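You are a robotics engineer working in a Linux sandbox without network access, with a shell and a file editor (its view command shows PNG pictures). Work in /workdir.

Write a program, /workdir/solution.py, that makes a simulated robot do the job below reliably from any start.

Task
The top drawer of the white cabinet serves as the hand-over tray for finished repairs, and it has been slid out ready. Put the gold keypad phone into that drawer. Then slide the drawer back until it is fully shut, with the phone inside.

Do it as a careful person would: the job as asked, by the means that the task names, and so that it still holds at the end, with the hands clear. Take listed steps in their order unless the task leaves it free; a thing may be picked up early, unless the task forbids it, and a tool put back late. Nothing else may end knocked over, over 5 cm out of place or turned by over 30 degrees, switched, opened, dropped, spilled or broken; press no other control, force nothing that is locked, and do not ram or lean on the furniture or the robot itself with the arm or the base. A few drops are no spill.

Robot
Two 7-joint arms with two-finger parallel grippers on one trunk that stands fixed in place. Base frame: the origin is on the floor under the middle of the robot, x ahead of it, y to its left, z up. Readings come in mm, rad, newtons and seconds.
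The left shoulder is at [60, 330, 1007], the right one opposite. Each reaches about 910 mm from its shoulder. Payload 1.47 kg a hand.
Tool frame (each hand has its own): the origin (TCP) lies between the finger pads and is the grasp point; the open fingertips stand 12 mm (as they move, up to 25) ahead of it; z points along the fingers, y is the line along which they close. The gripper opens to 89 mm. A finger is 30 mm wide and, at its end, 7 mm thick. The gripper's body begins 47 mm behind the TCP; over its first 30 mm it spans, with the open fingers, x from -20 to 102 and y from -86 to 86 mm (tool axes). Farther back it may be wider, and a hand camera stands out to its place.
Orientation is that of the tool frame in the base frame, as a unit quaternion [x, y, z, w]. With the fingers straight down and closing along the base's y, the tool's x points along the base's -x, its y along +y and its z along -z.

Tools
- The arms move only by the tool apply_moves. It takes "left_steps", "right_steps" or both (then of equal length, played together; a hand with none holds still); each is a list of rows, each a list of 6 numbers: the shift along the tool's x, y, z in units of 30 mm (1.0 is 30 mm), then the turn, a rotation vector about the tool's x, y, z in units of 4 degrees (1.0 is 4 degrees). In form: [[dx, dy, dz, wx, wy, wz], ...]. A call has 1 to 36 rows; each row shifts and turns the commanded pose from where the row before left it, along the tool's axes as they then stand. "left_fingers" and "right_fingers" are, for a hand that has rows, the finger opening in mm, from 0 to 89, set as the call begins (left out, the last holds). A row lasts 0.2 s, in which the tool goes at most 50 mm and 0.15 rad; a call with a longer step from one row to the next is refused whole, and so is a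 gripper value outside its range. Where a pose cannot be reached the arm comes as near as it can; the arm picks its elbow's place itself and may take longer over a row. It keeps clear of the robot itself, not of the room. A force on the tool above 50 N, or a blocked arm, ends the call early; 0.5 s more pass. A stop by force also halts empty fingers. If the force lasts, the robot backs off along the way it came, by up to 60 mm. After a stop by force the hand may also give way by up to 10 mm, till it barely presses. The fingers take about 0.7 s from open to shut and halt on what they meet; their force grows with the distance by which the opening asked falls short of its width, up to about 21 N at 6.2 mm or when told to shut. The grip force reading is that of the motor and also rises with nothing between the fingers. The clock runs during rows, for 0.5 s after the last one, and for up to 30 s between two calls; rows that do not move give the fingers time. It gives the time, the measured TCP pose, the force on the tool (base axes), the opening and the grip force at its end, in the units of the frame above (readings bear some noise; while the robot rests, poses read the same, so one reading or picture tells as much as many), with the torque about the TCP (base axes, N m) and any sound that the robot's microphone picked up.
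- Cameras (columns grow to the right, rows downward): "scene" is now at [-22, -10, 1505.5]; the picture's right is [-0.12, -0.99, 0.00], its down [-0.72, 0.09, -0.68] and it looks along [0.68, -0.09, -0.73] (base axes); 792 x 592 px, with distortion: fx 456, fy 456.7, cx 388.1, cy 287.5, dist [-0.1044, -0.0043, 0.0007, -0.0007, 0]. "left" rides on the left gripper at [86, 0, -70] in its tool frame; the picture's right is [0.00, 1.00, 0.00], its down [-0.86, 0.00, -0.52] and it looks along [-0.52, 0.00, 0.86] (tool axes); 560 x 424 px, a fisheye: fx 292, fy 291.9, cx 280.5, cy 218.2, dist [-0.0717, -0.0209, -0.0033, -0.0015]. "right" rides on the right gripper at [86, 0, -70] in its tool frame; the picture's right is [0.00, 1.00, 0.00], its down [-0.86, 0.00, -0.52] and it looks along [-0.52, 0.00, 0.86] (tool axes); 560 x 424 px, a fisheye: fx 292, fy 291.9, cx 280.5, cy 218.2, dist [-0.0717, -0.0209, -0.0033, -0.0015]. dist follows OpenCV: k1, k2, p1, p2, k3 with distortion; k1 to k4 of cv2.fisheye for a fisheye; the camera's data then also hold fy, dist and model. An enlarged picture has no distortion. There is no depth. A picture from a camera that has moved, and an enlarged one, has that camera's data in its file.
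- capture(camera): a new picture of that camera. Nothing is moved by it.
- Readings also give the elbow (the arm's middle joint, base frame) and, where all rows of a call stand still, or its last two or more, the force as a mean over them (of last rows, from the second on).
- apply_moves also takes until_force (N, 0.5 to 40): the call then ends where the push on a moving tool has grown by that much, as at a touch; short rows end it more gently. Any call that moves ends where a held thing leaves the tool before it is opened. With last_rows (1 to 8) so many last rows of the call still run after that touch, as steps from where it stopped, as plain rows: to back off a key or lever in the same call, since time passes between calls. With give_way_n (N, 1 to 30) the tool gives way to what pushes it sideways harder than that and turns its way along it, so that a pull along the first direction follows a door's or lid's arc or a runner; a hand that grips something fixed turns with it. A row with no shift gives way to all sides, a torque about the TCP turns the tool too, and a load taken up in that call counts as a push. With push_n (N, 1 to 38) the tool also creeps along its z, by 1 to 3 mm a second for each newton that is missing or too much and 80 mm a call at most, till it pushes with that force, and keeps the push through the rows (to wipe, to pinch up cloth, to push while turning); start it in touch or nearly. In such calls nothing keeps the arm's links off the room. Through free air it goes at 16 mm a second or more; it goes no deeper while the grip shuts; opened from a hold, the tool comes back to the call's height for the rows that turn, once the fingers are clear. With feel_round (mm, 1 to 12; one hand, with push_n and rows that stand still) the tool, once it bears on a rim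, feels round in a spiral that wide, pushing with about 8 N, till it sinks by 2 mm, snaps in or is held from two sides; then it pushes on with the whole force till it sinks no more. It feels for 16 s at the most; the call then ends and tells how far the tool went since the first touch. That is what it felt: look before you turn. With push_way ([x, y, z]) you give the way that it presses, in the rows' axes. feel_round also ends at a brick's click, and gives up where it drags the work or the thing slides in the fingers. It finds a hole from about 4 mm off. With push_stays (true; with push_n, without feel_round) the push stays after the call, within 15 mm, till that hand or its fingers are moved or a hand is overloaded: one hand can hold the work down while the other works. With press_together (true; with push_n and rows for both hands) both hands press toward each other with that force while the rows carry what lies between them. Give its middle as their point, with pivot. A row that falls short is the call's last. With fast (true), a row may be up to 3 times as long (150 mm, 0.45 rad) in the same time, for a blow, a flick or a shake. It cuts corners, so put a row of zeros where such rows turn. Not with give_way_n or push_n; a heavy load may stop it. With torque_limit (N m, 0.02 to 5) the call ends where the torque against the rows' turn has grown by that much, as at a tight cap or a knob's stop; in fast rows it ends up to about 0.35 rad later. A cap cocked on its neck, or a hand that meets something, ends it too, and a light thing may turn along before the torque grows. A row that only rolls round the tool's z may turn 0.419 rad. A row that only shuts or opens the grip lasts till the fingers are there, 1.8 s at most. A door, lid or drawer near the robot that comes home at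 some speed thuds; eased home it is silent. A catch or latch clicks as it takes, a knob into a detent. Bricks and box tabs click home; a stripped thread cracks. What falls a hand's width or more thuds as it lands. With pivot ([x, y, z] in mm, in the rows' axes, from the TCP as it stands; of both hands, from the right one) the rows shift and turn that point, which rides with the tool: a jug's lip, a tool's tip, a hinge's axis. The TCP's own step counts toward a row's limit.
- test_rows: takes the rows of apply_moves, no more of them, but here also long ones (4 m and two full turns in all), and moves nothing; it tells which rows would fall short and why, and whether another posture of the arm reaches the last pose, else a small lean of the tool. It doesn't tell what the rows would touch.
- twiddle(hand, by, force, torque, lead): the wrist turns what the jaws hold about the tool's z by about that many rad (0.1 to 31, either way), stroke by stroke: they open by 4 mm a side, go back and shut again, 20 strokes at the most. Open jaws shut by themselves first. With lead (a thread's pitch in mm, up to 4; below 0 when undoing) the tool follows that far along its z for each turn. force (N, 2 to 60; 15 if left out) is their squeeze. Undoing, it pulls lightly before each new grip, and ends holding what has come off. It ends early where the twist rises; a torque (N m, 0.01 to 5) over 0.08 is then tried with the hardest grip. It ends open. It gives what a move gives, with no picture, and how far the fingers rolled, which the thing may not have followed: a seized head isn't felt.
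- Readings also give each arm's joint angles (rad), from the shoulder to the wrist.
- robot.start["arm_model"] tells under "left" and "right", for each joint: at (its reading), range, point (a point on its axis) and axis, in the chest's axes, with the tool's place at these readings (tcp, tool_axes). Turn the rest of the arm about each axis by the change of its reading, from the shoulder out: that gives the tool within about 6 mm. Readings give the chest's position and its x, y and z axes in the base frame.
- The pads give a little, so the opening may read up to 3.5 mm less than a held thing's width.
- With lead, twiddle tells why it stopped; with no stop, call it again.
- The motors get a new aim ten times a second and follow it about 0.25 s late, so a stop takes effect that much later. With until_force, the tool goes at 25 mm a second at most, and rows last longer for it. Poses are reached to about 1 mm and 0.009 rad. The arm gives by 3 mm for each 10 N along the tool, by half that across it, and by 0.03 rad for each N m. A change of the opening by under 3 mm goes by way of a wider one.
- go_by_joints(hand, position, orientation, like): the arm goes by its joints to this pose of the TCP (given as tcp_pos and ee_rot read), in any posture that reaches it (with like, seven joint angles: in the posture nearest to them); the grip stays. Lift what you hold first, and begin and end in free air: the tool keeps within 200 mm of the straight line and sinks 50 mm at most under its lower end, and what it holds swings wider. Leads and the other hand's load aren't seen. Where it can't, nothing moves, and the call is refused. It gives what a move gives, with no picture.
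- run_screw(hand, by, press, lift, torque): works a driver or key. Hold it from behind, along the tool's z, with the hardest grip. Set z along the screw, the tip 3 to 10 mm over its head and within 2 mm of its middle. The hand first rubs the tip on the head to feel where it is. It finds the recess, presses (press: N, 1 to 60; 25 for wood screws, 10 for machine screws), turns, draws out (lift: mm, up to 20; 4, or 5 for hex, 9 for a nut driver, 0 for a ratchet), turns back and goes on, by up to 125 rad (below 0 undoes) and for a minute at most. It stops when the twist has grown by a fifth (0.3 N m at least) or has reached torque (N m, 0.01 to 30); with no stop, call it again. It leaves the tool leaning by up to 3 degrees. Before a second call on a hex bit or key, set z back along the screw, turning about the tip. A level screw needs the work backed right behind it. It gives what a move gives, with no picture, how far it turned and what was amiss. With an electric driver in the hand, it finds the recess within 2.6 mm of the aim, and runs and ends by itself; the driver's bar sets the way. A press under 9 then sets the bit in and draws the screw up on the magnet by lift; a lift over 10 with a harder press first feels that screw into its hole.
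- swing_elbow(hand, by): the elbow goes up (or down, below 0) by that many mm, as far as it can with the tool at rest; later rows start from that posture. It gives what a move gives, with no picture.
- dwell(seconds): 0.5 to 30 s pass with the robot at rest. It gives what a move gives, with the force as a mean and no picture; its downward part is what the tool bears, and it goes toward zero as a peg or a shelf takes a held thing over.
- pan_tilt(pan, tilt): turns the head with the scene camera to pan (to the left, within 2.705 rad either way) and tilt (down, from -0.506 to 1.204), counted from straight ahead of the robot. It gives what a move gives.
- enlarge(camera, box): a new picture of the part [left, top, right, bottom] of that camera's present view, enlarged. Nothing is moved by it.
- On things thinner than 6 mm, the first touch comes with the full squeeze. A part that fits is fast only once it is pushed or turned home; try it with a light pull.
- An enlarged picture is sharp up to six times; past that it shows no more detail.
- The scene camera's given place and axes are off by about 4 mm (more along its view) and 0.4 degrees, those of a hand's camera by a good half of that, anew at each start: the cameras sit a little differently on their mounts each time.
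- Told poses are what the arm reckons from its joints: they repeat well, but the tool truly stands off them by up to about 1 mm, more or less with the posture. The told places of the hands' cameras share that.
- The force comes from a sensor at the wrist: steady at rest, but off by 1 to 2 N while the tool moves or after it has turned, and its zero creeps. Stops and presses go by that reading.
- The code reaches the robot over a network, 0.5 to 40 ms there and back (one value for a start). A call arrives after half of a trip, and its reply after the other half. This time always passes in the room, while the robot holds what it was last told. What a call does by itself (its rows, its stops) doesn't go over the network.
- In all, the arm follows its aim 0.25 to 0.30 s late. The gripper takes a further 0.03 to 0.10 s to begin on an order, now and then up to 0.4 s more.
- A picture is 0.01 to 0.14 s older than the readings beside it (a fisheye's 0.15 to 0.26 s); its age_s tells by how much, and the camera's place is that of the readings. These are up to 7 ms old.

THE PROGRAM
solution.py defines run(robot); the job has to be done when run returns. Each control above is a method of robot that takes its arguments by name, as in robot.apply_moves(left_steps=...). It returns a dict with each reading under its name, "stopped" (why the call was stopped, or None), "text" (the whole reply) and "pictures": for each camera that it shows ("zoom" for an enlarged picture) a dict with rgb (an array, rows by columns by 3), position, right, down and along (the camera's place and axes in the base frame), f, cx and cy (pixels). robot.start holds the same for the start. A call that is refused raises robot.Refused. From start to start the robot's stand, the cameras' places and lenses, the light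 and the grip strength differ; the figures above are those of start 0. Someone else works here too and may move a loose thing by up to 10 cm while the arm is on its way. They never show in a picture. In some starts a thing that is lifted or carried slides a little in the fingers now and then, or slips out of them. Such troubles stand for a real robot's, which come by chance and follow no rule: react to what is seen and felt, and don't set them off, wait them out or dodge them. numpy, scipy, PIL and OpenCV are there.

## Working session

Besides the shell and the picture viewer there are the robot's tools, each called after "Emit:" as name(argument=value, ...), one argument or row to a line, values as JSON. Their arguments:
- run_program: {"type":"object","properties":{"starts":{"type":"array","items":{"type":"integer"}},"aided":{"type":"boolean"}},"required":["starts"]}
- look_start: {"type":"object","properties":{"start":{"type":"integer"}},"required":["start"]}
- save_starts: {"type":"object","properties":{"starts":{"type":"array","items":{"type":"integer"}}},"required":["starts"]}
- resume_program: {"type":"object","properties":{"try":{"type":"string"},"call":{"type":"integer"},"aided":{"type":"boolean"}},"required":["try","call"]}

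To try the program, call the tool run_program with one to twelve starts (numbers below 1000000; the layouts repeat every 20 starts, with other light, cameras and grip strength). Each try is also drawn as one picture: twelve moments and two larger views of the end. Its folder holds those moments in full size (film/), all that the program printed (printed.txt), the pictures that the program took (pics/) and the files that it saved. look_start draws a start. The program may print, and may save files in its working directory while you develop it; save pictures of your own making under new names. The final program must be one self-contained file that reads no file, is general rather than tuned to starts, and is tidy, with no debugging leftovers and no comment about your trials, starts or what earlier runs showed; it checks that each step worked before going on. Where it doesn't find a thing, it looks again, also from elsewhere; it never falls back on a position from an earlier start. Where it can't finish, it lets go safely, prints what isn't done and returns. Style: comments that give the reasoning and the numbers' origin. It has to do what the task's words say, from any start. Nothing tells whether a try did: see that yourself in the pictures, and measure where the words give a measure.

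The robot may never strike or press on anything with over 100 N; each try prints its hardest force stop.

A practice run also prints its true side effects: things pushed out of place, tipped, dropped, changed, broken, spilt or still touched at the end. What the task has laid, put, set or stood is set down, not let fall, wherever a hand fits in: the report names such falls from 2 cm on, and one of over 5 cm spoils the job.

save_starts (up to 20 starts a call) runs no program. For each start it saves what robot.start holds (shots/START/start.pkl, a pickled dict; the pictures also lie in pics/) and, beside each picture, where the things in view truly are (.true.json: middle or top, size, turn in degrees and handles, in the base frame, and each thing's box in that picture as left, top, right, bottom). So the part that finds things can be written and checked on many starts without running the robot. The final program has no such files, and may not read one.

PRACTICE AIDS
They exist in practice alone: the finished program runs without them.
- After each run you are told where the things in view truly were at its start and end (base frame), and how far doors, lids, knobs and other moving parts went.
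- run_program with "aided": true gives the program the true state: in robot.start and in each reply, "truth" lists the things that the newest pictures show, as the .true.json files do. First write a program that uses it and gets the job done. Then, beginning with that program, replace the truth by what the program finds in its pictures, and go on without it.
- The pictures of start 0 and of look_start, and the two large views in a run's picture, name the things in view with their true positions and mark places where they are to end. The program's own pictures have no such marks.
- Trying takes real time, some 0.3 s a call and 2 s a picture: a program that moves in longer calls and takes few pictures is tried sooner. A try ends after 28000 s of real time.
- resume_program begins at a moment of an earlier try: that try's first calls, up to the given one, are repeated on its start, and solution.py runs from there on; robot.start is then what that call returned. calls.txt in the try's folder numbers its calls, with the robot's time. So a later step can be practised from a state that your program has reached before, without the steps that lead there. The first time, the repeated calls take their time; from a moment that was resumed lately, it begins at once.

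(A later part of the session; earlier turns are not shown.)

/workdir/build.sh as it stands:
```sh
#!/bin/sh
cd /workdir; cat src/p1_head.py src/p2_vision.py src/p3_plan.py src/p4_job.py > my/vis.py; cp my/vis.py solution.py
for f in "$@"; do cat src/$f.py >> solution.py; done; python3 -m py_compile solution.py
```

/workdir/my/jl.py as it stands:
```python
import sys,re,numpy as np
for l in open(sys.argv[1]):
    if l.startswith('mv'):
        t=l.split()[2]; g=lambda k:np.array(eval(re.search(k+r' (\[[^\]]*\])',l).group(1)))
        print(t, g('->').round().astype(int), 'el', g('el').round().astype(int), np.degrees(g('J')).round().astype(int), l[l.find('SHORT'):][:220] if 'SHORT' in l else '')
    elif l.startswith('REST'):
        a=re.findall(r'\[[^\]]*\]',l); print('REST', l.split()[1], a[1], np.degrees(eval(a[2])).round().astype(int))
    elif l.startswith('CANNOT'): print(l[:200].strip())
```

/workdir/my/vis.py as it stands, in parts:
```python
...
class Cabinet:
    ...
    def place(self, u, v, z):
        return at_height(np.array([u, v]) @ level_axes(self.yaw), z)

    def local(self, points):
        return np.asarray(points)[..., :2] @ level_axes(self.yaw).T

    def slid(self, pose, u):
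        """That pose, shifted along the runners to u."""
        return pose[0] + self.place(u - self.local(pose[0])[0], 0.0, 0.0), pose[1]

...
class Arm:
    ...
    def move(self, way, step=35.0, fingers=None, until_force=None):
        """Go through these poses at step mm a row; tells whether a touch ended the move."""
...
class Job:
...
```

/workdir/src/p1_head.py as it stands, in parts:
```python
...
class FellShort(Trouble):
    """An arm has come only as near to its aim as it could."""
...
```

Emit:
run_program(
  starts=[30,35,20],
)

```text
start 30: the program ran to its end; ended at 98 s after 60 calls; force stops 0; side effects: none; picture: runs/018_start30/film.png
truly, at the start (base frame, mm): gold keypad phone middle [738.0, 60.0, 876.0], turned -90.0 degrees; top spares cabinet drawer inside top [686.0, 90.0, 728.0], turned -90.0 degrees; top spares cabinet drawer middle [622.0, 90.0, 744.0], slid to 200.0 (shut 0.0, open 445.0); parcel scale tare button middle [664.0, 225.0, 889.0], slid to -0.0 (shut 0.0, open 2.0); nylon pry stick middle [526.0, 210.0, 731.0], turned -82.0 degrees; yellow dead cell tub middle [710.0, -125.0, 900.0], turned -90.0 degrees; insulating tape middle [550.0, -70.0, 738.0], turned -90.0 degrees; parcel scale middle [750.0, 280.0, 879.0], turned -90.0 degrees; marker pen middle [600.0, 210.0, 737.0], turned -85.0 degrees
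truly, at the end (base frame, mm): gold keypad phone middle [761.0, 46.0, 734.0], turned -139.0 degrees; top spares cabinet drawer middle [822.0, 90.0, 744.0], slid to -0.0 (shut 0.0, open 445.0); phone hash key middle [718.0, 73.0, 740.0], slid to -0.0 (shut 0.0, open 1.0); phone nine key middle [724.0, 66.0, 740.0], slid to -0.0 (shut 0.0, open 1.0); phone six key middle [730.0, 59.0, 740.0], slid to -0.0 (shut 0.0, open 1.0); phone zero key middle [729.0, 83.0, 740.0], slid to -0.0 (shut 0.0, open 1.0); phone three key middle [736.0, 52.0, 740.0], slid to -0.0 (shut 0.0, open 1.0); phone eight key middle [735.0, 76.0, 740.0], slid to -0.0 (shut 0.0, open 1.0); phone end key middle [744.0, 43.0, 740.0], slid to -0.0 (shut 0.0, open 1.0); phone five key middle [741.0, 69.0, 740.0], slid to -0.0 (shut 0.0, open 1.0); phone two key middle [747.0, 62.0, 740.0], slid to -0.0 (shut 0.0, open 1.0); phone star key middle [740.0, 93.0, 740.0], slid to -0.0 (shut 0.0, open 1.0); phone seven key middle [746.0, 86.0, 740.0], slid to -0.0 (shut 0.0, open 1.0); phone ok key middle [755.0, 53.0, 740.0], slid to -0.0 (shut 0.0, open 1.0); yellow dead cell tub middle [710.0, -125.0, 900.0], turned -90.0 degrees; phone four key middle [752.0, 79.0, 740.0], slid to -0.0 (shut 0.0, open 1.0)
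truly, parts that move: top spares cabinet drawer slides from 0 (shut) to 445 (open) mm: 200 at the start, -0 to 200 on the way, -0 at the end; parcel scale tare button slides from 0 (shut) to 2 (open) mm: -0 at the start, -0 to -0 on the way, -0 at the end; phone hash key slides from 0 (shut) to 1 (open) mm: -0 at the start, -0 to -0 on the way, -0 at the end; phone zero key slides from 0 (shut) to 1 (open) mm: -0 at the start, -0 to -0 on the way, -0 at the end; phone star key slides from 0 (shut) to 1 (open) mm: -0 at the start, -0 to -0 on the way, -0 at the end; phone nine key slides from 0 (shut) to 1 (open) mm: -0 at the start, -0 to -0 on the way, -0 at the end; phone eight key slides from 0 (shut) to 1 (open) mm: -0 at the start, -0 to -0 on the way, -0 at the end; phone seven key slides from 0 (shut) to 1 (open) mm: -0 at the start, -0 to -0 on the way, -0 at the end
The phone lies in the top drawer, and the drawer is shut.

start 35: the program ran to its end; ended at 97 s after 60 calls; force stops 0; side effects: none; picture: runs/018_start35/film.png
truly, at the start (base frame, mm): gold keypad phone middle [738.0, -40.0, 876.0], turned -90.0 degrees; top spares cabinet drawer inside top [686.0, -10.0, 728.0], turned -90.0 degrees; top spares cabinet drawer middle [622.0, -10.0, 744.0], slid to 200.0 (shut 0.0, open 445.0); yellow dead cell tub middle [710.0, -225.0, 900.0], turned -90.0 degrees; insulating tape middle [550.0, -170.0, 738.0], turned -90.0 degrees; parcel scale tare button middle [664.0, 125.0, 889.0], slid to -0.0 (shut 0.0, open 2.0)
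truly, at the end (base frame, mm): gold keypad phone middle [761.0, -35.0, 734.0], turned -43.0 degrees; top spares cabinet drawer middle [822.0, -10.0, 744.0], slid to -0.0 (shut 0.0, open 445.0); parcel scale tare button middle [664.0, 125.0, 889.0], slid to -0.0 (shut 0.0, open 2.0); phone star key middle [717.0, -61.0, 740.0], slid to -0.0 (shut 0.0, open 1.0); phone seven key middle [723.0, -54.0, 740.0], slid to -0.0 (shut 0.0, open 1.0); phone four key middle [729.0, -48.0, 740.0], slid to -0.0 (shut 0.0, open 1.0); phone one key middle [736.0, -41.0, 740.0], slid to -0.0 (shut 0.0, open 1.0); phone zero key middle [728.0, -71.0, 740.0], slid to -0.0 (shut 0.0, open 1.0); nylon pry stick middle [726.0, 110.0, 731.0], turned -82.0 degrees; phone eight key middle [734.0, -64.0, 740.0], slid to -0.0 (shut 0.0, open 1.0); phone call key middle [744.0, -32.0, 740.0], slid to -0.0 (shut 0.0, open 1.0); phone five key middle [740.0, -57.0, 740.0], slid to -0.0 (shut 0.0, open 1.0); phone two key middle [746.0, -51.0, 740.0], slid to -0.0 (shut 0.0, open 1.0); phone hash key middle [738.0, -81.0, 740.0], slid to -0.0 (shut 0.0, open 1.0); phone nine key middle [745.0, -74.0, 740.0], slid to -0.0 (shut 0.0, open 1.0); phone ok key middle [755.0, -41.0, 740.0], slid to -0.0 (shut 0.0, open 1.0)
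truly, parts that move: top spares cabinet drawer slides from 0 (shut) to 445 (open) mm: 200 at the start, -0 to 200 on the way, -0 at the end; parcel scale tare button slides from 0 (shut) to 2 (open) mm: -0 at the start, -0 to -0 on the way, -0 at the end; phone hash key slides from 0 (shut) to 1 (open) mm: -0 at the start, -0 to -0 on the way, -0 at the end; phone zero key slides from 0 (shut) to 1 (open) mm: -0 at the start, -0 to -0 on the way, -0 at the end; phone star key slides from 0 (shut) to 1 (open) mm: -0 at the start, -0 to -0 on the way, -0 at the end; phone nine key slides from 0 (shut) to 1 (open) mm: -0 at the start, -0 to -0 on the way, -0 at the end; phone eight key slides from 0 (shut) to 1 (open) mm: -0 at the start, -0 to -0 on the way, -0 at the end; phone seven key slides from 0 (shut) to 1 (open) mm: -0 at the start, -0 to -0 on the way, -0 at the end
The phone lies in the top drawer, and the drawer is shut.

start 20: the program ran to its end; ended at 122 s after 79 calls; force stops 0; side effects: none; picture: runs/018_start20/film.png
truly, at the start (base frame, mm): gold keypad phone middle [788.0, 10.0, 876.0], turned -90.0 degrees; top spares cabinet drawer inside top [736.0, 40.0, 728.0], turned -90.0 degrees; top spares cabinet drawer middle [672.0, 40.0, 744.0], slid to 200.0 (shut 0.0, open 445.0); insulating tape middle [600.0, -120.0, 738.0], turned -90.0 degrees; yellow dead cell tub middle [760.0, -175.0, 900.0], turned -90.0 degrees; phone end key middle [779.0, -5.0, 882.0], slid to -0.0 (shut 0.0, open 1.0); parcel scale tare button middle [714.0, 175.0, 889.0], slid to -0.0 (shut 0.0, open 2.0); nylon pry stick middle [576.0, 160.0, 731.0], turned -82.0 degrees
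truly, at the end (base frame, mm): gold keypad phone middle [812.0, -5.0, 734.0], turned -138.0 degrees; top spares cabinet drawer middle [872.0, 40.0, 744.0], slid to -0.0 (shut 0.0, open 445.0); phone hash key middle [768.0, 22.0, 740.0], slid to -0.0 (shut 0.0, open 1.0); phone nine key middle [775.0, 15.0, 740.0], slid to -0.0 (shut 0.0, open 1.0); phone six key middle [781.0, 9.0, 740.0], slid to -0.0 (shut 0.0, open 1.0); phone zero key middle [779.0, 32.0, 740.0], slid to -0.0 (shut 0.0, open 1.0); phone three key middle [787.0, 2.0, 740.0], slid to -0.0 (shut 0.0, open 1.0); phone eight key middle [785.0, 25.0, 740.0], slid to -0.0 (shut 0.0, open 1.0); phone five key middle [792.0, 18.0, 740.0], slid to -0.0 (shut 0.0, open 1.0); phone end key middle [795.0, -8.0, 740.0], slid to -0.0 (shut 0.0, open 1.0); phone star key middle [790.0, 42.0, 740.0], slid to -0.0 (shut 0.0, open 1.0); phone two key middle [798.0, 11.0, 740.0], slid to -0.0 (shut 0.0, open 1.0); phone seven key middle [796.0, 35.0, 740.0], slid to -0.0 (shut 0.0, open 1.0); parcel scale tare button middle [714.0, 175.0, 889.0], slid to -0.0 (shut 0.0, open 2.0); phone four key middle [802.0, 28.0, 740.0], slid to -0.0 (shut 0.0, open 1.0); phone ok key middle [806.0, 2.0, 740.0], slid to -0.0 (shut 0.0, open 1.0)
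truly, parts that move: top spares cabinet drawer slides from 0 (shut) to 445 (open) mm: 200 at the start, -0 to 200 on the way, -0 at the end; phone end key slides from 0 (shut) to 1 (open) mm: -0 at the start, -0 to -0 on the way, -0 at the end; parcel scale tare button slides from 0 (shut) to 2 (open) mm: -0 at the start, -0 to -0 on the way, -0 at the end; phone zero key slides from 0 (shut) to 1 (open) mm: -0 at the start, -0 to -0 on the way, -0 at the end; phone star key slides from 0 (shut) to 1 (open) mm: -0 at the start, -0 to -0 on the way, -0 at the end; phone hash key slides from 0 (shut) to 1 (open) mm: -0 at the start, -0 to -0 on the way, -0 at the end; phone eight key slides from 0 (shut) to 1 (open) mm: -0 at the start, -0 to -0 on the way, -0 at the end; phone seven key slides from 0 (shut) to 1 (open) mm: -0 at the start, -0 to -0 on the way, -0 at the end
Looking for the phone again: the phone has slipped.
The phone lies in the top drawer, and the drawer is shut.
```

```bash
cd /workdir && for s in 30 35 20; do python3 my/jl.py runs/018_start$s/log.txt | tr -s ' ' | tail -11; echo; done
```

```text
67.9 [512 51 983] el [ 138 429 1277] [-76 25 103 138 -36 13 6] 
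70.1 [ 465 50 1029] el [ 92 368 1301] [-94 14 139 124 -34 53 62] 
REST 73.5 [212.9, 389.1, 1254.9] [ -38 37 116 149 -103 94 128]
75.1 [375 13 863] el [ 226 297 1252] [ -6 31 78 149 -111 91 148] 
78.2 [375 12 798] el [ 266 255 1208] [ 8 42 61 146 -118 98 154] 
88.0 [584 12 799] el [ 300 304 1181] [ -3 47 48 123 -139 74 140] 
91.0 [601 13 799] el [ 303 305 1177] [ -3 48 47 121 -140 72 139] 
92.6 [601 13 799] el [ 303 305 1177] [ -3 48 47 121 -140 72 139] 
94.0 [586 14 798] el [ 299 303 1182] [ -3 47 48 123 -139 74 139] 
96.7 [600 14 798] el [ 303 303 1177] [ -3 48 47 121 -139 72 138] 
98.3 [480 14 798] el [ 276 284 1207] [ 1 41 53 138 -131 85 147] 

67.2 [511 -40 985] el [ 143 -426 1276] [-73 25 102 137 -39 14 9] 
69.4 [ 464 -39 1030] el [ 96 -365 1300] [-90 14 136 123 -35 53 63] 
REST 72.8 [213.1, -353.9, 1261.0] [ -28 33 109 143 -102 93 129]
74.5 [373 19 864] el [ 239 -277 1239] [ 1 35 74 144 -111 93 146] 
77.7 [375 19 799] el [ 270 -240 1198] [ 12 44 60 141 -118 98 152] 
87.2 [583 19 800] el [ 305 -286 1171] [ 1 50 48 119 -136 75 138] 
90.2 [600 18 798] el [ 308 -286 1165] [ 1 51 47 116 -137 74 136] 
92.0 [600 18 798] el [ 308 -285 1165] [ 1 51 47 116 -138 74 137] 
93.3 [586 19 800] el [ 304 -285 1172] [ 1 49 48 119 -137 74 137] 
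95.8 [600 19 800] el [ 307 -285 1167] [ 1 50 47 116 -137 73 136] 
97.4 [480 18 799] el [ 283 -269 1194] [ 5 44 53 133 -129 86 145] 

91.3 [562 -2 984] el [ 194 388 1266] [-44 25 77 123 -37 15 8] 
93.6 [ 516 -2 1031] el [ 133 311 1295] [-27 8 72 110 -32 53 59] 
REST 97.0 [213.9, 362.0, 1260.0] [ -31 33 103 140 -108 86 125]
98.7 [426 -20 864] el [ 258 296 1226] [ -5 38 72 140 -119 91 141] 
102.0 [425 -20 800] el [ 287 263 1187] [ 5 47 60 138 -125 95 147] 
111.7 [636 -21 801] el [ 321 297 1146] [ -1 55 49 110 -141 71 132] 
114.5 [650 -21 800] el [ 324 296 1141] [ -1 56 48 107 -142 69 131] 
116.1 [650 -21 800] el [ 323 296 1141] [ -1 56 48 107 -141 69 131] 
117.5 [635 -20 800] el [ 320 295 1148] [ -1 55 48 110 -140 71 132] 
120.2 [651 -20 798] el [ 323 294 1141] [ -1 56 47 107 -141 69 131] 
121.7 [530 -20 800] el [ 299 287 1179] [ 0 48 53 127 -135 82 140] 
```

```bash
cd /workdir && cat > src/faults.py <<'EOF'

# ---- practice-only: injected faults
_n = {'locate': 0, 'way': 0, 'shut': 0}
_loc = Job.locate
def _loc2(self, e):
    r = _loc(self, e); _n['locate'] += 1
    if _n['locate'] == 1: r[0].xy = r[0].xy + (-45, 40)
    return r
Job.locate = _loc2
_wid = way_into_drawer
def way_into_drawer(grip, side, near_v, cabinet, space):
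    _n['way'] += 1; way = _wid(grip, side, near_v, cabinet, space)
    if _n['way'] == 1:
        dv = cabinet.middle + (-150 if side > 0 else 120) - cabinet.local(way[0][0])[1]
        way = [(t + cabinet.place(0, dv, 0), a) for t, a in way]
    return way
_sd = Job.shut_drawer
def _sd2(self):
    _n['shut'] += 1
    if _n['shut'] > 1: return _sd(self)
    ph = Job.push_home
    def fail(self, ready, home):
        self.arm.move([self.cabinet.slid(ready, home - 120)], step=5.0, until_force=15.0); raise FellShort('injected')
    Job.push_home = fail
    try: _sd(self)
    finally: Job.push_home = ph
Job.shut_drawer = _sd2
_run0 = run
def run(robot):
    g = robot.go_by_joints; c = [0]
    class R:
        def __getattr__(s, k): return getattr(robot, k)
        def go_by_joints(s, **k):
            c[0] += 1
            if c[0] % 2: raise robot.Refused('injected')
            return g(**k)
    _run0(R())
EOF
./build.sh dbg faults
```

```text
(no output)
```

Emit:
run_program(
  starts=[30,35],
  aided=true,
)

```text
start 30: the program ran to its end; ended at 171 s after 99 calls; force stops 0; side effects: none; picture: runs/019_start30/film.png
truly, at the start (base frame, mm): gold keypad phone middle [738.0, 60.0, 876.0], turned -90.0 degrees; top spares cabinet drawer inside top [686.0, 90.0, 728.0], turned -90.0 degrees; top spares cabinet drawer middle [622.0, 90.0, 744.0], slid to 200.0 (shut 0.0, open 445.0); parcel scale tare button middle [664.0, 225.0, 889.0], slid to -0.0 (shut 0.0, open 2.0); nylon pry stick middle [526.0, 210.0, 731.0], turned -82.0 degrees; yellow dead cell tub middle [710.0, -125.0, 900.0], turned -90.0 degrees; insulating tape middle [550.0, -70.0, 738.0], turned -90.0 degrees; parcel scale middle [750.0, 280.0, 879.0], turned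 -90.0 degrees; marker pen middle [600.0, 210.0, 737.0], turned -85.0 degrees
truly, at the end (base frame, mm): gold keypad phone middle [765.0, 44.0, 734.0], turned -136.0 degrees; top spares cabinet drawer middle [822.0, 90.0, 744.0], slid to -0.0 (shut 0.0, open 445.0); phone hash key middle [721.0, 69.0, 740.0], slid to -0.0 (shut 0.0, open 1.0); phone nine key middle [727.0, 62.0, 740.0], slid to -0.0 (shut 0.0, open 1.0); phone six key middle [733.0, 56.0, 740.0], slid to -0.0 (shut 0.0, open 1.0); phone zero key middle [731.0, 79.0, 740.0], slid to -0.0 (shut 0.0, open 1.0); phone three key middle [740.0, 49.0, 740.0], slid to -0.0 (shut 0.0, open 1.0); phone eight key middle [737.0, 73.0, 740.0], slid to -0.0 (shut 0.0, open 1.0); phone five key middle [744.0, 66.0, 740.0], slid to -0.0 (shut 0.0, open 1.0); phone end key middle [748.0, 40.0, 740.0], slid to -0.0 (shut 0.0, open 1.0); phone star key middle [742.0, 89.0, 740.0], slid to -0.0 (shut 0.0, open 1.0); phone two key middle [750.0, 59.0, 740.0], slid to -0.0 (shut 0.0, open 1.0); phone seven key middle [748.0, 83.0, 740.0], slid to -0.0 (shut 0.0, open 1.0); phone four key middle [754.0, 76.0, 740.0], slid to -0.0 (shut 0.0, open 1.0); phone ok key middle [759.0, 50.0, 740.0], slid to -0.0 (shut 0.0, open 1.0); parcel scale tare button middle [664.0, 225.0, 889.0], slid to -0.0 (shut 0.0, open 2.0)
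truly, parts that move: top spares cabinet drawer slides from 0 (shut) to 445 (open) mm: 200 at the start, -0 to 200 on the way, -0 at the end; parcel scale tare button slides from 0 (shut) to 2 (open) mm: -0 at the start, -0 to -0 on the way, -0 at the end; phone hash key slides from 0 (shut) to 1 (open) mm: -0 at the start, -0 to -0 on the way, -0 at the end; phone zero key slides from 0 (shut) to 1 (open) mm: -0 at the start, -0 to -0 on the way, -0 at the end; phone star key slides from 0 (shut) to 1 (open) mm: -0 at the start, -0 to -0 on the way, -0 at the end; phone nine key slides from 0 (shut) to 1 (open) mm: -0 at the start, -0 to -0 on the way, -0 at the end; phone eight key slides from 0 (shut) to 1 (open) mm: -0 at the start, -0 to -0 on the way, -0 at the end; phone seven key slides from 0 (shut) to 1 (open) mm: -0 at the start, -0 to -0 on the way, -0 at the end
Looking for the phone again: the phone is no longer where it was seen.
The phone lies in the top drawer, and the drawer is shut.

start 35: the program ran to its end; ended at 174 s after 100 calls; force stops 0; side effects: none; picture: runs/019_start35/film.png
truly, at the start (base frame, mm): gold keypad phone middle [738.0, -40.0, 876.0], turned -90.0 degrees; top spares cabinet drawer inside top [686.0, -10.0, 728.0], turned -90.0 degrees; top spares cabinet drawer middle [622.0, -10.0, 744.0], slid to 200.0 (shut 0.0, open 445.0); yellow dead cell tub middle [710.0, -225.0, 900.0], turned -90.0 degrees; insulating tape middle [550.0, -170.0, 738.0], turned -90.0 degrees; parcel scale tare button middle [664.0, 125.0, 889.0], slid to -0.0 (shut 0.0, open 2.0)
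truly, at the end (base frame, mm): gold keypad phone middle [766.0, -36.0, 734.0], turned -43.0 degrees; top spares cabinet drawer middle [822.0, -10.0, 744.0], slid to -0.0 (shut 0.0, open 445.0); parcel scale tare button middle [664.0, 125.0, 889.0], slid to -0.0 (shut 0.0, open 2.0); phone star key middle [722.0, -62.0, 740.0], slid to -0.0 (shut 0.0, open 1.0); phone seven key middle [728.0, -55.0, 740.0], slid to -0.0 (shut 0.0, open 1.0); phone four key middle [734.0, -48.0, 740.0], slid to -0.0 (shut 0.0, open 1.0); phone zero key middle [732.0, -72.0, 740.0], slid to -0.0 (shut 0.0, open 1.0); phone one key middle [740.0, -42.0, 740.0], slid to -0.0 (shut 0.0, open 1.0); phone eight key middle [739.0, -65.0, 740.0], slid to -0.0 (shut 0.0, open 1.0); phone five key middle [745.0, -58.0, 740.0], slid to -0.0 (shut 0.0, open 1.0); phone call key middle [749.0, -32.0, 740.0], slid to -0.0 (shut 0.0, open 1.0); phone hash key middle [743.0, -82.0, 740.0], slid to -0.0 (shut 0.0, open 1.0); phone two key middle [751.0, -51.0, 740.0], slid to -0.0 (shut 0.0, open 1.0); phone nine key middle [749.0, -75.0, 740.0], slid to -0.0 (shut 0.0, open 1.0); phone six key middle [755.0, -68.0, 740.0], slid to -0.0 (shut 0.0, open 1.0); phone ok key middle [759.0, -42.0, 740.0], slid to -0.0 (shut 0.0, open 1.0)
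truly, parts that move: top spares cabinet drawer slides from 0 (shut) to 445 (open) mm: 200 at the start, -0 to 200 on the way, -0 at the end; parcel scale tare button slides from 0 (shut) to 2 (open) mm: -0 at the start, -0 to -0 on the way, -0 at the end; phone hash key slides from 0 (shut) to 1 (open) mm: -0 at the start, -0 to -0 on the way, -0 at the end; phone zero key slides from 0 (shut) to 1 (open) mm: -0 at the start, -0 to -0 on the way, -0 at the end; phone star key slides from 0 (shut) to 1 (open) mm: -0 at the start, -0 to -0 on the way, -0 at the end; phone nine key slides from 0 (shut) to 1 (open) mm: -0 at the start, -0 to -0 on the way, -0 at the end; phone eight key slides from 0 (shut) to 1 (open) mm: -0 at the start, -0 to -0 on the way, -0 at the end; phone seven key slides from 0 (shut) to 1 (open) mm: -0 at the start, -0 to -0 on the way, -0 at the end
Looking for the phone again: the phone is no longer where it was seen.
The phone lies in the top drawer, and the drawer is shut.
```

```bash
cd /workdir && for s in 30 35; do python3 my/jl.py runs/019_start$s/log.txt | tr -s ' ' | tail -n +20 | sed 's/ el .*//' | tr '\n' ';'; echo; grep -E 'MOVED|LOOK' runs/019_start$s/log.txt | head -5; done
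```

```text
54.2 [735 62 896];56.0 [735 62 896];58.3 [735 62 912];61.4 [512 -58 913];68.0 [558 -57 774];69.1 [558 -57 774];70.5 [558 -57 774];75.1 [511 -56 911];76.5 [511 -56 972];78.7 [487 2 973];82.3 [486 183 972];87.5 [517 47 913];94.1 [562 48 774];96.4 [563 47 755];97.4 [562 47 755];102.3 [516 48 911];103.7 [516 48 984];105.9 [ 465 46 1030];109.3 [375 13 988];REST 111.5 [213.0, 389.9, 1254.9] [ -38 37 116 149 -103 94 127];113.4 [375 13 862];116.5 [375 13 797];121.5 [478 13 798];123.1 [377 12 800];125.3 [377 12 984];127.3 [ 464 92 1030];128.0 [ 465 93 1030];REST 130.8 [15.0, 323.0, 1301.0] [ 14 -18 20 132 -11 45 41];133.2 [ 330 349 1108];139.4 [ 330 -350 1106];142.4 [375 22 988];REST 145.8 [213.9, -354.9, 1260.9] [ -28 34 108 143 -103 93 129];147.5 [374 21 862];150.7 [374 23 799];160.4 [584 24 799];163.3 [600 23 799];165.0 [600 24 799];166.4 [585 23 798];169.1 [600 23 798];170.6 [481 22 798];
LOOK_AGAIN None
MOVED insulating tape [78. -1.  0.] before 123.1
54.3 [732 -41 898];56.0 [732 -41 898];58.3 [732 -42 914];61.7 [511 111 911];68.1 [558 111 777];69.5 [558 111 773];71.3 [558 111 771];76.1 [511 110 914];77.5 [511 110 974];80.2 [486 -99 974];83.8 [486 80 973];89.1 [515 -40 914];95.6 [562 -40 775];97.7 [562 -41 758];99.2 [562 -40 756];100.2 [562 -40 756];105.2 [515 -41 913];106.5 [515 -42 985];109.0 [ 462 -38 1030];112.4 [374 20 990];REST 114.3 [213.0, -354.8, 1261.0] [ -28 33 109 143 -102 93 129];115.9 [373 18 865];119.0 [375 19 800];123.8 [477 19 799];125.4 [376 18 800];127.5 [375 19 985];129.5 [ 463 -11 1030];130.3 [ 464 -10 1030];REST 133.2 [65.1, -304.0, 1302.9] [ 17 -7 27 120 -19 49 54];136.0 [ 330 -351 1106];142.2 [ 329 350 1107];145.3 [373 -22 990];REST 148.8 [214.0, 354.9, 1259.9] [ -28 34 109 143 -102 93 129];150.3 [373 -21 864];153.5 [373 -21 799];163.2 [582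 -22 800];166.3 [600 -21 800];167.9 [600 -21 800];169.3 [585 -22 799];172.0 [600 -22 799];173.6 [480 -21 800];
LOOK_AGAIN None
MOVED nylon pry stick [77.  0.  0.] before 123.8
```

```bash
cd /workdir && cat build.sh && ./build.sh && awk 'length>100' solution.py | head && wc solution.py && python -c "import ast;ast.parse(open('solution.py').read())" && sed -n 1,330p solution.py
```

```text
#!/bin/sh
cd /workdir; cat src/p1_head.py src/p2_vision.py src/p3_plan.py src/p4_job.py > my/vis.py; cp my/vis.py solution.py
for f in "$@"; do cat src/$f.py >> solution.py; done; python3 -m py_compile solution.py
 1322  7586 61368 solution.py
"""Put the gold keypad phone into the open top drawer, then shut the drawer.

The scene camera finds the phone roughly.  A hand camera then passes over the
drawer and the worktop and measures both by triangulation.  The phone is gripped
by its long sides, so that no key is pressed, lowered slantwise through the
narrow opening and set down by touch.  Last, the shut fingers ease the drawer home.

Lengths are in mm, angles in degrees, forces in N and places in the base frame.
"""

import itertools
from contextlib import suppress
from dataclasses import dataclass

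import cv2
import numpy as np
from scipy import ndimage
from scipy.spatial.transform import Rotation

# Sizes of the phone and of the cabinet's parts, as measured on them.  Where any
# of them is, and how high, is always taken from pictures and from touch.
PHONE_LENGTH, PHONE_WIDTH, PHONE_THICK = 113.0, 48.0, 12.0
PANEL_THICK = 18.0       # the drawer's front panel
WALL_THICK = 12.0        # the box's own front wall, right behind the panel ...
WALL_DROP = 25.0         # ... whose top is this far under the panel's top
FLOOR_DROP = 99.0        # from the panel's top down to the drawer's floor
SIDE_INSET = 42.0        # from an end of the panel to the inside of the side wall
WORKTOP_THICK = 40.0
RIM_DROP = 43.0          # from the worktop's top down to the top of the top drawer's panel
OVERHANG = 30.0          # of the worktop, over the face of a shut drawer
NEIGHBOUR_HEIGHT = 65.0  # the tallest thing that stands near the phone is a 60 mm tub

RELEASE_GAP = 55.0       # frees the phone by 3.5 mm a side; the knuckles spread with it
CARRY_LIFT = 16.0        # clear of the worktop even if the phone tips a little in the fingers
VIEW_HEIGHT = 260.0      # of a hand camera over the worktop: the whole drawer is in view
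SURVEY_TILT = 25.0       # of the hand, whose camera then looks nearly straight down
TOUCH_FORCE = 4.0        # twice the wrist sensor's error in motion

# Joint angles from the arm's model, alike for both arms, with travel left in every joint.
LOOKING_POSTURE = (15, -10, 22, 125, -15, 48, 48)      # elbow up, hand down
PUSHING_POSTURE = (-10, 45, 75, 148, -112, 100, 130)   # elbow ahead, hand nearly level

CAMERA_IN_TOOL = np.array([86.0, 0.0, -70.0])
UP = np.array([0.0, 0.0, 1.0])


class Trouble(Exception):
    """A step did not work."""


class FellShort(Trouble):
    """An arm has come only as near to its aim as it could."""


class Slipped(Trouble):
    """The phone is no longer held as it was gripped."""

    def __init__(self):
        super().__init__("the phone has slipped")


# ---------------------------------------------------------------- geometry

def sind(angle):
    return np.sin(np.radians(angle))


def cosd(angle):
    return np.cos(np.radians(angle))


def level_axes(yaw):
    """Rows: the level direction of that yaw, and the one to its left."""
    return np.array([[cosd(yaw), sind(yaw)], [-sind(yaw), cosd(yaw)]])


def at_height(xy, z):
    xy = np.asarray(xy, float)
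    return np.concatenate([xy, np.full(xy.shape[:-1] + (1,), z)], axis=-1)


def attitude(yaw, tilt):
    """Tool axes with the fingers tilted from straight down toward yaw.

    They close along a level line, and the camera rides on top, where no tilt
    can bring it down on the worktop.
    """
    x = np.array([cosd(tilt) * cosd(yaw), cosd(tilt) * sind(yaw), sind(tilt)])
    z = np.array([sind(tilt) * cosd(yaw), sind(tilt) * sind(yaw), -cosd(tilt)])
    return np.column_stack([x, np.cross(z, x), z])


def tip_ahead(gap):
    """From the TCP to the fingertips: they swing on 55 mm links, 12 open and 25 shut."""
    return np.sqrt(55.0 ** 2 - (gap / 2 - 9.0) ** 2) - 30.0


def tip_corner(gap, tilt):
    """How far ahead of and under the TCP the low corner of a 30 mm wide fingertip is."""
    ahead = tip_ahead(gap)
    return ahead * sind(tilt) - 15 * cosd(tilt), ahead * cosd(tilt) + 15 * sind(tilt)


def box(xs, ys, zs):
    return np.array(list(itertools.product(xs, ys, zs)), float)


def wireframe(corners, step=4.0):
    """Points along the lines between all corners of a convex part."""
    return np.vstack([np.linspace(a, b, int(np.linalg.norm(a - b) / step) + 2)
                      for a, b in itertools.combinations(corners, 2)])


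def gripper_parts(gap):
    """Body, fingers and finger links in the tool frame, measured on their silhouettes."""
    parts = [np.vstack([box((-20, 29), (-50, 50), [-48]), box((-37, 37), (-22, 22), [-150]),
                        box((-22, 22), (-44, 44), [-150])])]
    half, tip = gap / 2, tip_ahead(gap)
    knuckle = (np.interp(gap, (0, 46, 58, 89), (52, 72, 77, 86)),
               np.interp(gap, (0, 46, 58, 89), (-40, -50, -55, -72)))
    for side in (-1, 1):
        parts.append(box((-15, 15), (side * half, side * (half + 7)), (tip, tip - 40)))
        parts.append(box((-9, 9), (side * half, side * (half + 14)), (tip - 9, tip - 40)))
        parts.append(np.array([(x, side * y, z) for x in (-7, 7)
                               for y, z in ((half + 14, tip - 40), knuckle, (50, -80), (20, -48))]))
    return parts


def hand_outline(gap):
    """Points all over the hand, with what is mounted on it, in the tool frame."""
    camera = np.array([(x, y, z) for x, z in ((75, -79), (95, -67), (107, -87), (87, -98))
                       for y in (-12, 12)])
    boom = np.array([(38, 0, -123), (82, 0, -88)])
    back_box = box((-55, -31), (-19, 19), (-82, -118))
    plug = box((-10, 10), (37, 53), (-155, -185))
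    wrist = [np.array([(40 * cosd(a), 40 * sind(a), z) for z in (-150, -280)])
             for a in range(0, 360, 20)]
    parts = gripper_parts(gap) + [camera, boom, back_box, plug] + wrist
    return np.vstack([wireframe(part) for part in parts])


# ---------------------------------------------------------------- pictures

def project(picture, points):
    """Pixel places of points, by OpenCV's lens models; far outside for points out of sight."""
    axes = np.array([picture["right"], picture["down"], picture["along"]], float)
    x, y, z = np.moveaxis((points - picture["position"]) @ axes.T, -1, 0)
    k = picture.get("dist")
    radius = np.hypot(x, y) + 1e-9
    angle = np.arctan2(radius, z)
    # Both lens polynomials fold back into the picture beyond the field of view.
    if picture.get("model") == "fisheye":
        hidden = angle > 1.35
        bent = angle * np.polyval([k[3], k[2], k[1], k[0], 1.0], angle ** 2)
        x, y = x / radius * bent, y / radius * bent
    else:
        hidden = angle > 1.0
        x, y = x / np.maximum(z, 1.0), y / np.maximum(z, 1.0)
        if k is not None:
            r2 = x * x + y * y
            gain = np.polyval([k[4], k[1], k[0], 1.0], r2)
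            x, y = (x * gain + 2 * k[2] * x * y + k[3] * (r2 + 2 * x * x),
                    y * gain + 2 * k[3] * x * y + k[2] * (r2 + 2 * y * y))
    pixels = np.stack([x * picture["f"] + picture["cx"],
                       y * picture.get("fy", picture["f"]) + picture["cy"]], axis=-1)
    pixels[hidden] = -1e4
    return pixels.astype(np.float32)


def usable_pixels(picture, parts):
    """Mask of a hand camera's pixels that show the room, not the black rim or these parts."""
    mask = np.zeros(picture["rgb"].shape[:2], np.uint8)
    cv2.circle(mask, (round(picture["cx"]), round(picture["cy"])),
               round(0.475 * mask.shape[1]), 1, -1)
    for part in parts:
        pixels = project(picture, wireframe(part))
        pixels = pixels[pixels[:, 0] > -1e3]
        if len(pixels) > 2:
            cv2.fillConvexPoly(mask, cv2.convexHull(pixels.astype(np.int32)), 0)
    # The camera's play on its mount shifts the nearby fingers by about 10 pixels.
    return cv2.erode(mask, np.ones((21, 21), np.uint8))


class Grid:
    """A level raster of 1 mm cells: rows go along yaw (u), columns to its left (v)."""

    def __init__(self, origin, yaw, u_range, v_range):
        self.origin, self.axes = np.asarray(origin, float)[:2], level_axes(yaw)
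        self.u, self.v = np.arange(*u_range, 1.0), np.arange(*v_range, 1.0)
        self.xy = self.origin + np.stack(np.meshgrid(self.u, self.v, indexing="ij"), -1) @ self.axes

    def view(self, picture, z):
        """The picture as laid on this raster at height z, and which cells it shows."""
        pixels = project(picture, at_height(self.xy, z))
        usable = picture.get("usable", np.ones(picture["rgb"].shape[:2], np.uint8))
        rgb = cv2.remap(picture["rgb"].astype(np.float32), pixels, None, cv2.INTER_LINEAR)
        return rgb, cv2.remap(usable, pixels, None, cv2.INTER_NEAREST) > 0

    def sample(self, field, xy, outside=np.nan):
        cells = (xy - self.origin) @ self.axes.T - (self.u[0], self.v[0])
        return ndimage.map_coordinates(field, np.moveaxis(cells, -1, 0), order=1, cval=outside)


def square(centre, half):
    return Grid(centre, 0.0, (-half, half), (-half, half))


def blur(image, sigma):
    return cv2.GaussianBlur(np.asarray(image, np.float32), (0, 0), sigma)


def opened(mask, size):
    disc = cv2.getStructuringElement(cv2.MORPH_ELLIPSE, (size, size))
    return cv2.morphologyEx(mask.astype(np.uint8), cv2.MORPH_OPEN, disc) > 0


def tints(rgb, seen):
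    """log(R/G), log(G/B) and brightness, each relative to the background.

    The worktop and the drawer are grey or white and fill most of every view, so
    the median of the brighter half takes out the light's and the camera's cast.
    """
    logs = np.log(rgb + 4.0)
    red, yellow, grey = logs[..., 0] - logs[..., 1], logs[..., 1] - logs[..., 2], rgb.mean(-1)
    ground = seen & (grey >= np.median(grey[seen]))
    return (red - np.median(red[ground]), yellow - np.median(yellow[ground]),
            grey / max(np.median(grey[ground]), 1.0))


def rectangle_depth(xy, centre, yaw, length, width):
    """How far inside a rectangle these places lie; below 0 outside."""
    local = np.abs((xy - centre) @ level_axes(yaw).T)
    return np.minimum(length / 2 - local[..., 0], width / 2 - local[..., 1])


def peak(values, places):
    """The place of the largest value, refined by a parabola through its neighbours."""
    i = int(np.clip(np.argmax(values), 1, len(values) - 2))
    a, b, c = values[i - 1:i + 2]
    shift = np.clip((a - c) / (2 * min(a - 2 * b + c, -1e-9)), -1, 1)
    return places[i] + shift * (places[1] - places[0])


# ---------------------------------------------------------------- the phone

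@dataclass
class Phone:
    xy: np.ndarray
    yaw: float            # of its long sides
    base: float           # height of what it lies on
    scale: float = 1.0    # how large it looks there, against its true size
    score: float = 1.0    # the share of its rim that was made out


def is_gold(red, yellow, light):
    """The phone's shell is near (0.18, 0.28); yellow plastic has far less blue than that."""
    return ((red > 0.08) & (red < 0.36) & (yellow > 0.12) & (yellow < 0.55)
            & (yellow > 0.7 * red) & (light > 0.2))


def is_rimmed(red, yellow, light):
    """Within a faintly gold line: glare can whiten the keypad, but not the rounded rim."""
    line = (red > 0.03) & (red + yellow > 0.12) & (yellow < 0.55) & (light > 0.1)
    return ndimage.binary_fill_holes(ndimage.binary_closing(line, iterations=3))


def gold_spots(picture, base, centre, half, test=is_gold):
    """Places of gold patches, from a third of a keypad to a whole phone, the largest first."""
    grid = square(centre, half)
    rgb, seen = grid.view(picture, base + PHONE_THICK)
    if seen.sum() < 5000:
        return []
    gold = opened(test(*tints(blur(rgb, 1.2), seen)) & seen, 11)
    count, labels, stats, _ = cv2.connectedComponentsWithStats(gold.astype(np.uint8))
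    areas = stats[:, cv2.CC_STAT_AREA]
    return [grid.xy[labels == i] for i in sorted(range(1, count), key=lambda i: -areas[i])
            if 900 < areas[i] < 10000]


class Outline:
    """Fits the phone's gold rim, which runs all round it, near one place in a picture.

    Only colour counts: the fingers' shadows and the screen's glare hardly change it.
    """

    def __init__(self, picture, base, centre):
        self.grid, self.eye, self.base = square(centre, 135), picture["position"], base
        rgb, seen = self.grid.view(picture, base + PHONE_THICK)
        red, yellow, _ = tints(blur(rgb, 0.7), seen)
        # The blurred border of a bright yellow thing would pass for a rim.
        seen &= ~ndimage.binary_dilation(opened(yellow > 0.75, 3), iterations=4)
        self.warmth = np.where(seen, np.clip(red + yellow, 0, 0.6), np.nan)

    def side_in_sight(self, middle, outward):
        """Seen at a slant, a side that faces the camera adds this much to the outline."""
        return max((self.eye[:2] - middle) @ outward, 0) * PHONE_THICK / (self.eye[2] - self.base)

    def edge(self, middle, outward, span):
        """How far outward of a supposed edge the gold ends, and how clearly; nan if hidden."""
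        offsets = np.arange(-12.0, 12.1, 0.5)
        middle = middle + self.side_in_sight(middle, outward) * outward
        along = np.linspace(-span / 2, span / 2, 21)[:, None] * (-outward[1], outward[0])
        strip = self.grid.sample(self.warmth, middle + along + offsets[:, None, None] * outward)
        fall = np.ma.masked_invalid(strip[:-6] - strip[6:]).mean(axis=1)
        if np.ma.getmaskarray(fall)[np.abs(offsets[3:-3]) < 3].any():
            return 0.0, np.nan
        # Over these 3 mm the warmth falls by 0.4 beside the keypad, by 0.15 at a blurred rim.
        # The brownish screen has such an edge too, 8 mm farther in, so the outermost counts.
        fall = fall.filled(0.0)
        steps, count = ndimage.label(fall >= 0.3 * fall.max())
        clearness = np.interp(fall.max(), (0.04, 0.12), (0, 1))
        return peak(fall * (steps == count), offsets[3:-3]), clearness

    def fit(self, centre, yaw, scale=1.0):
        """The phone that lies within about 10 mm of this guess, or None."""
        for _ in range(4):
            u, v = level_axes(yaw)
            length, width = scale * PHONE_LENGTH, scale * PHONE_WIDTH
            edges, ties = [], []
            # Each of six stretches of the rim ties shift, scale and turn together.
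            for s in (1, -1):
                edges.append(self.edge(centre + s * u * length / 2, s * u, 0.6 * width))
                ties.append((s, 0, PHONE_LENGTH / 2, 0))
                for e in (length / 4, -length / 4):
                    middle = centre + s * v * width / 2 + e * u
                    edges.append(self.edge(middle, s * v, 0.35 * length))
                    ties.append((0, s, PHONE_WIDTH / 2, s * e))
            moves, clearness = np.array(edges).T
            weights = np.nan_to_num(clearness)
            if weights.sum() < 2.5 or weights[::3].max() < 0.5:
```

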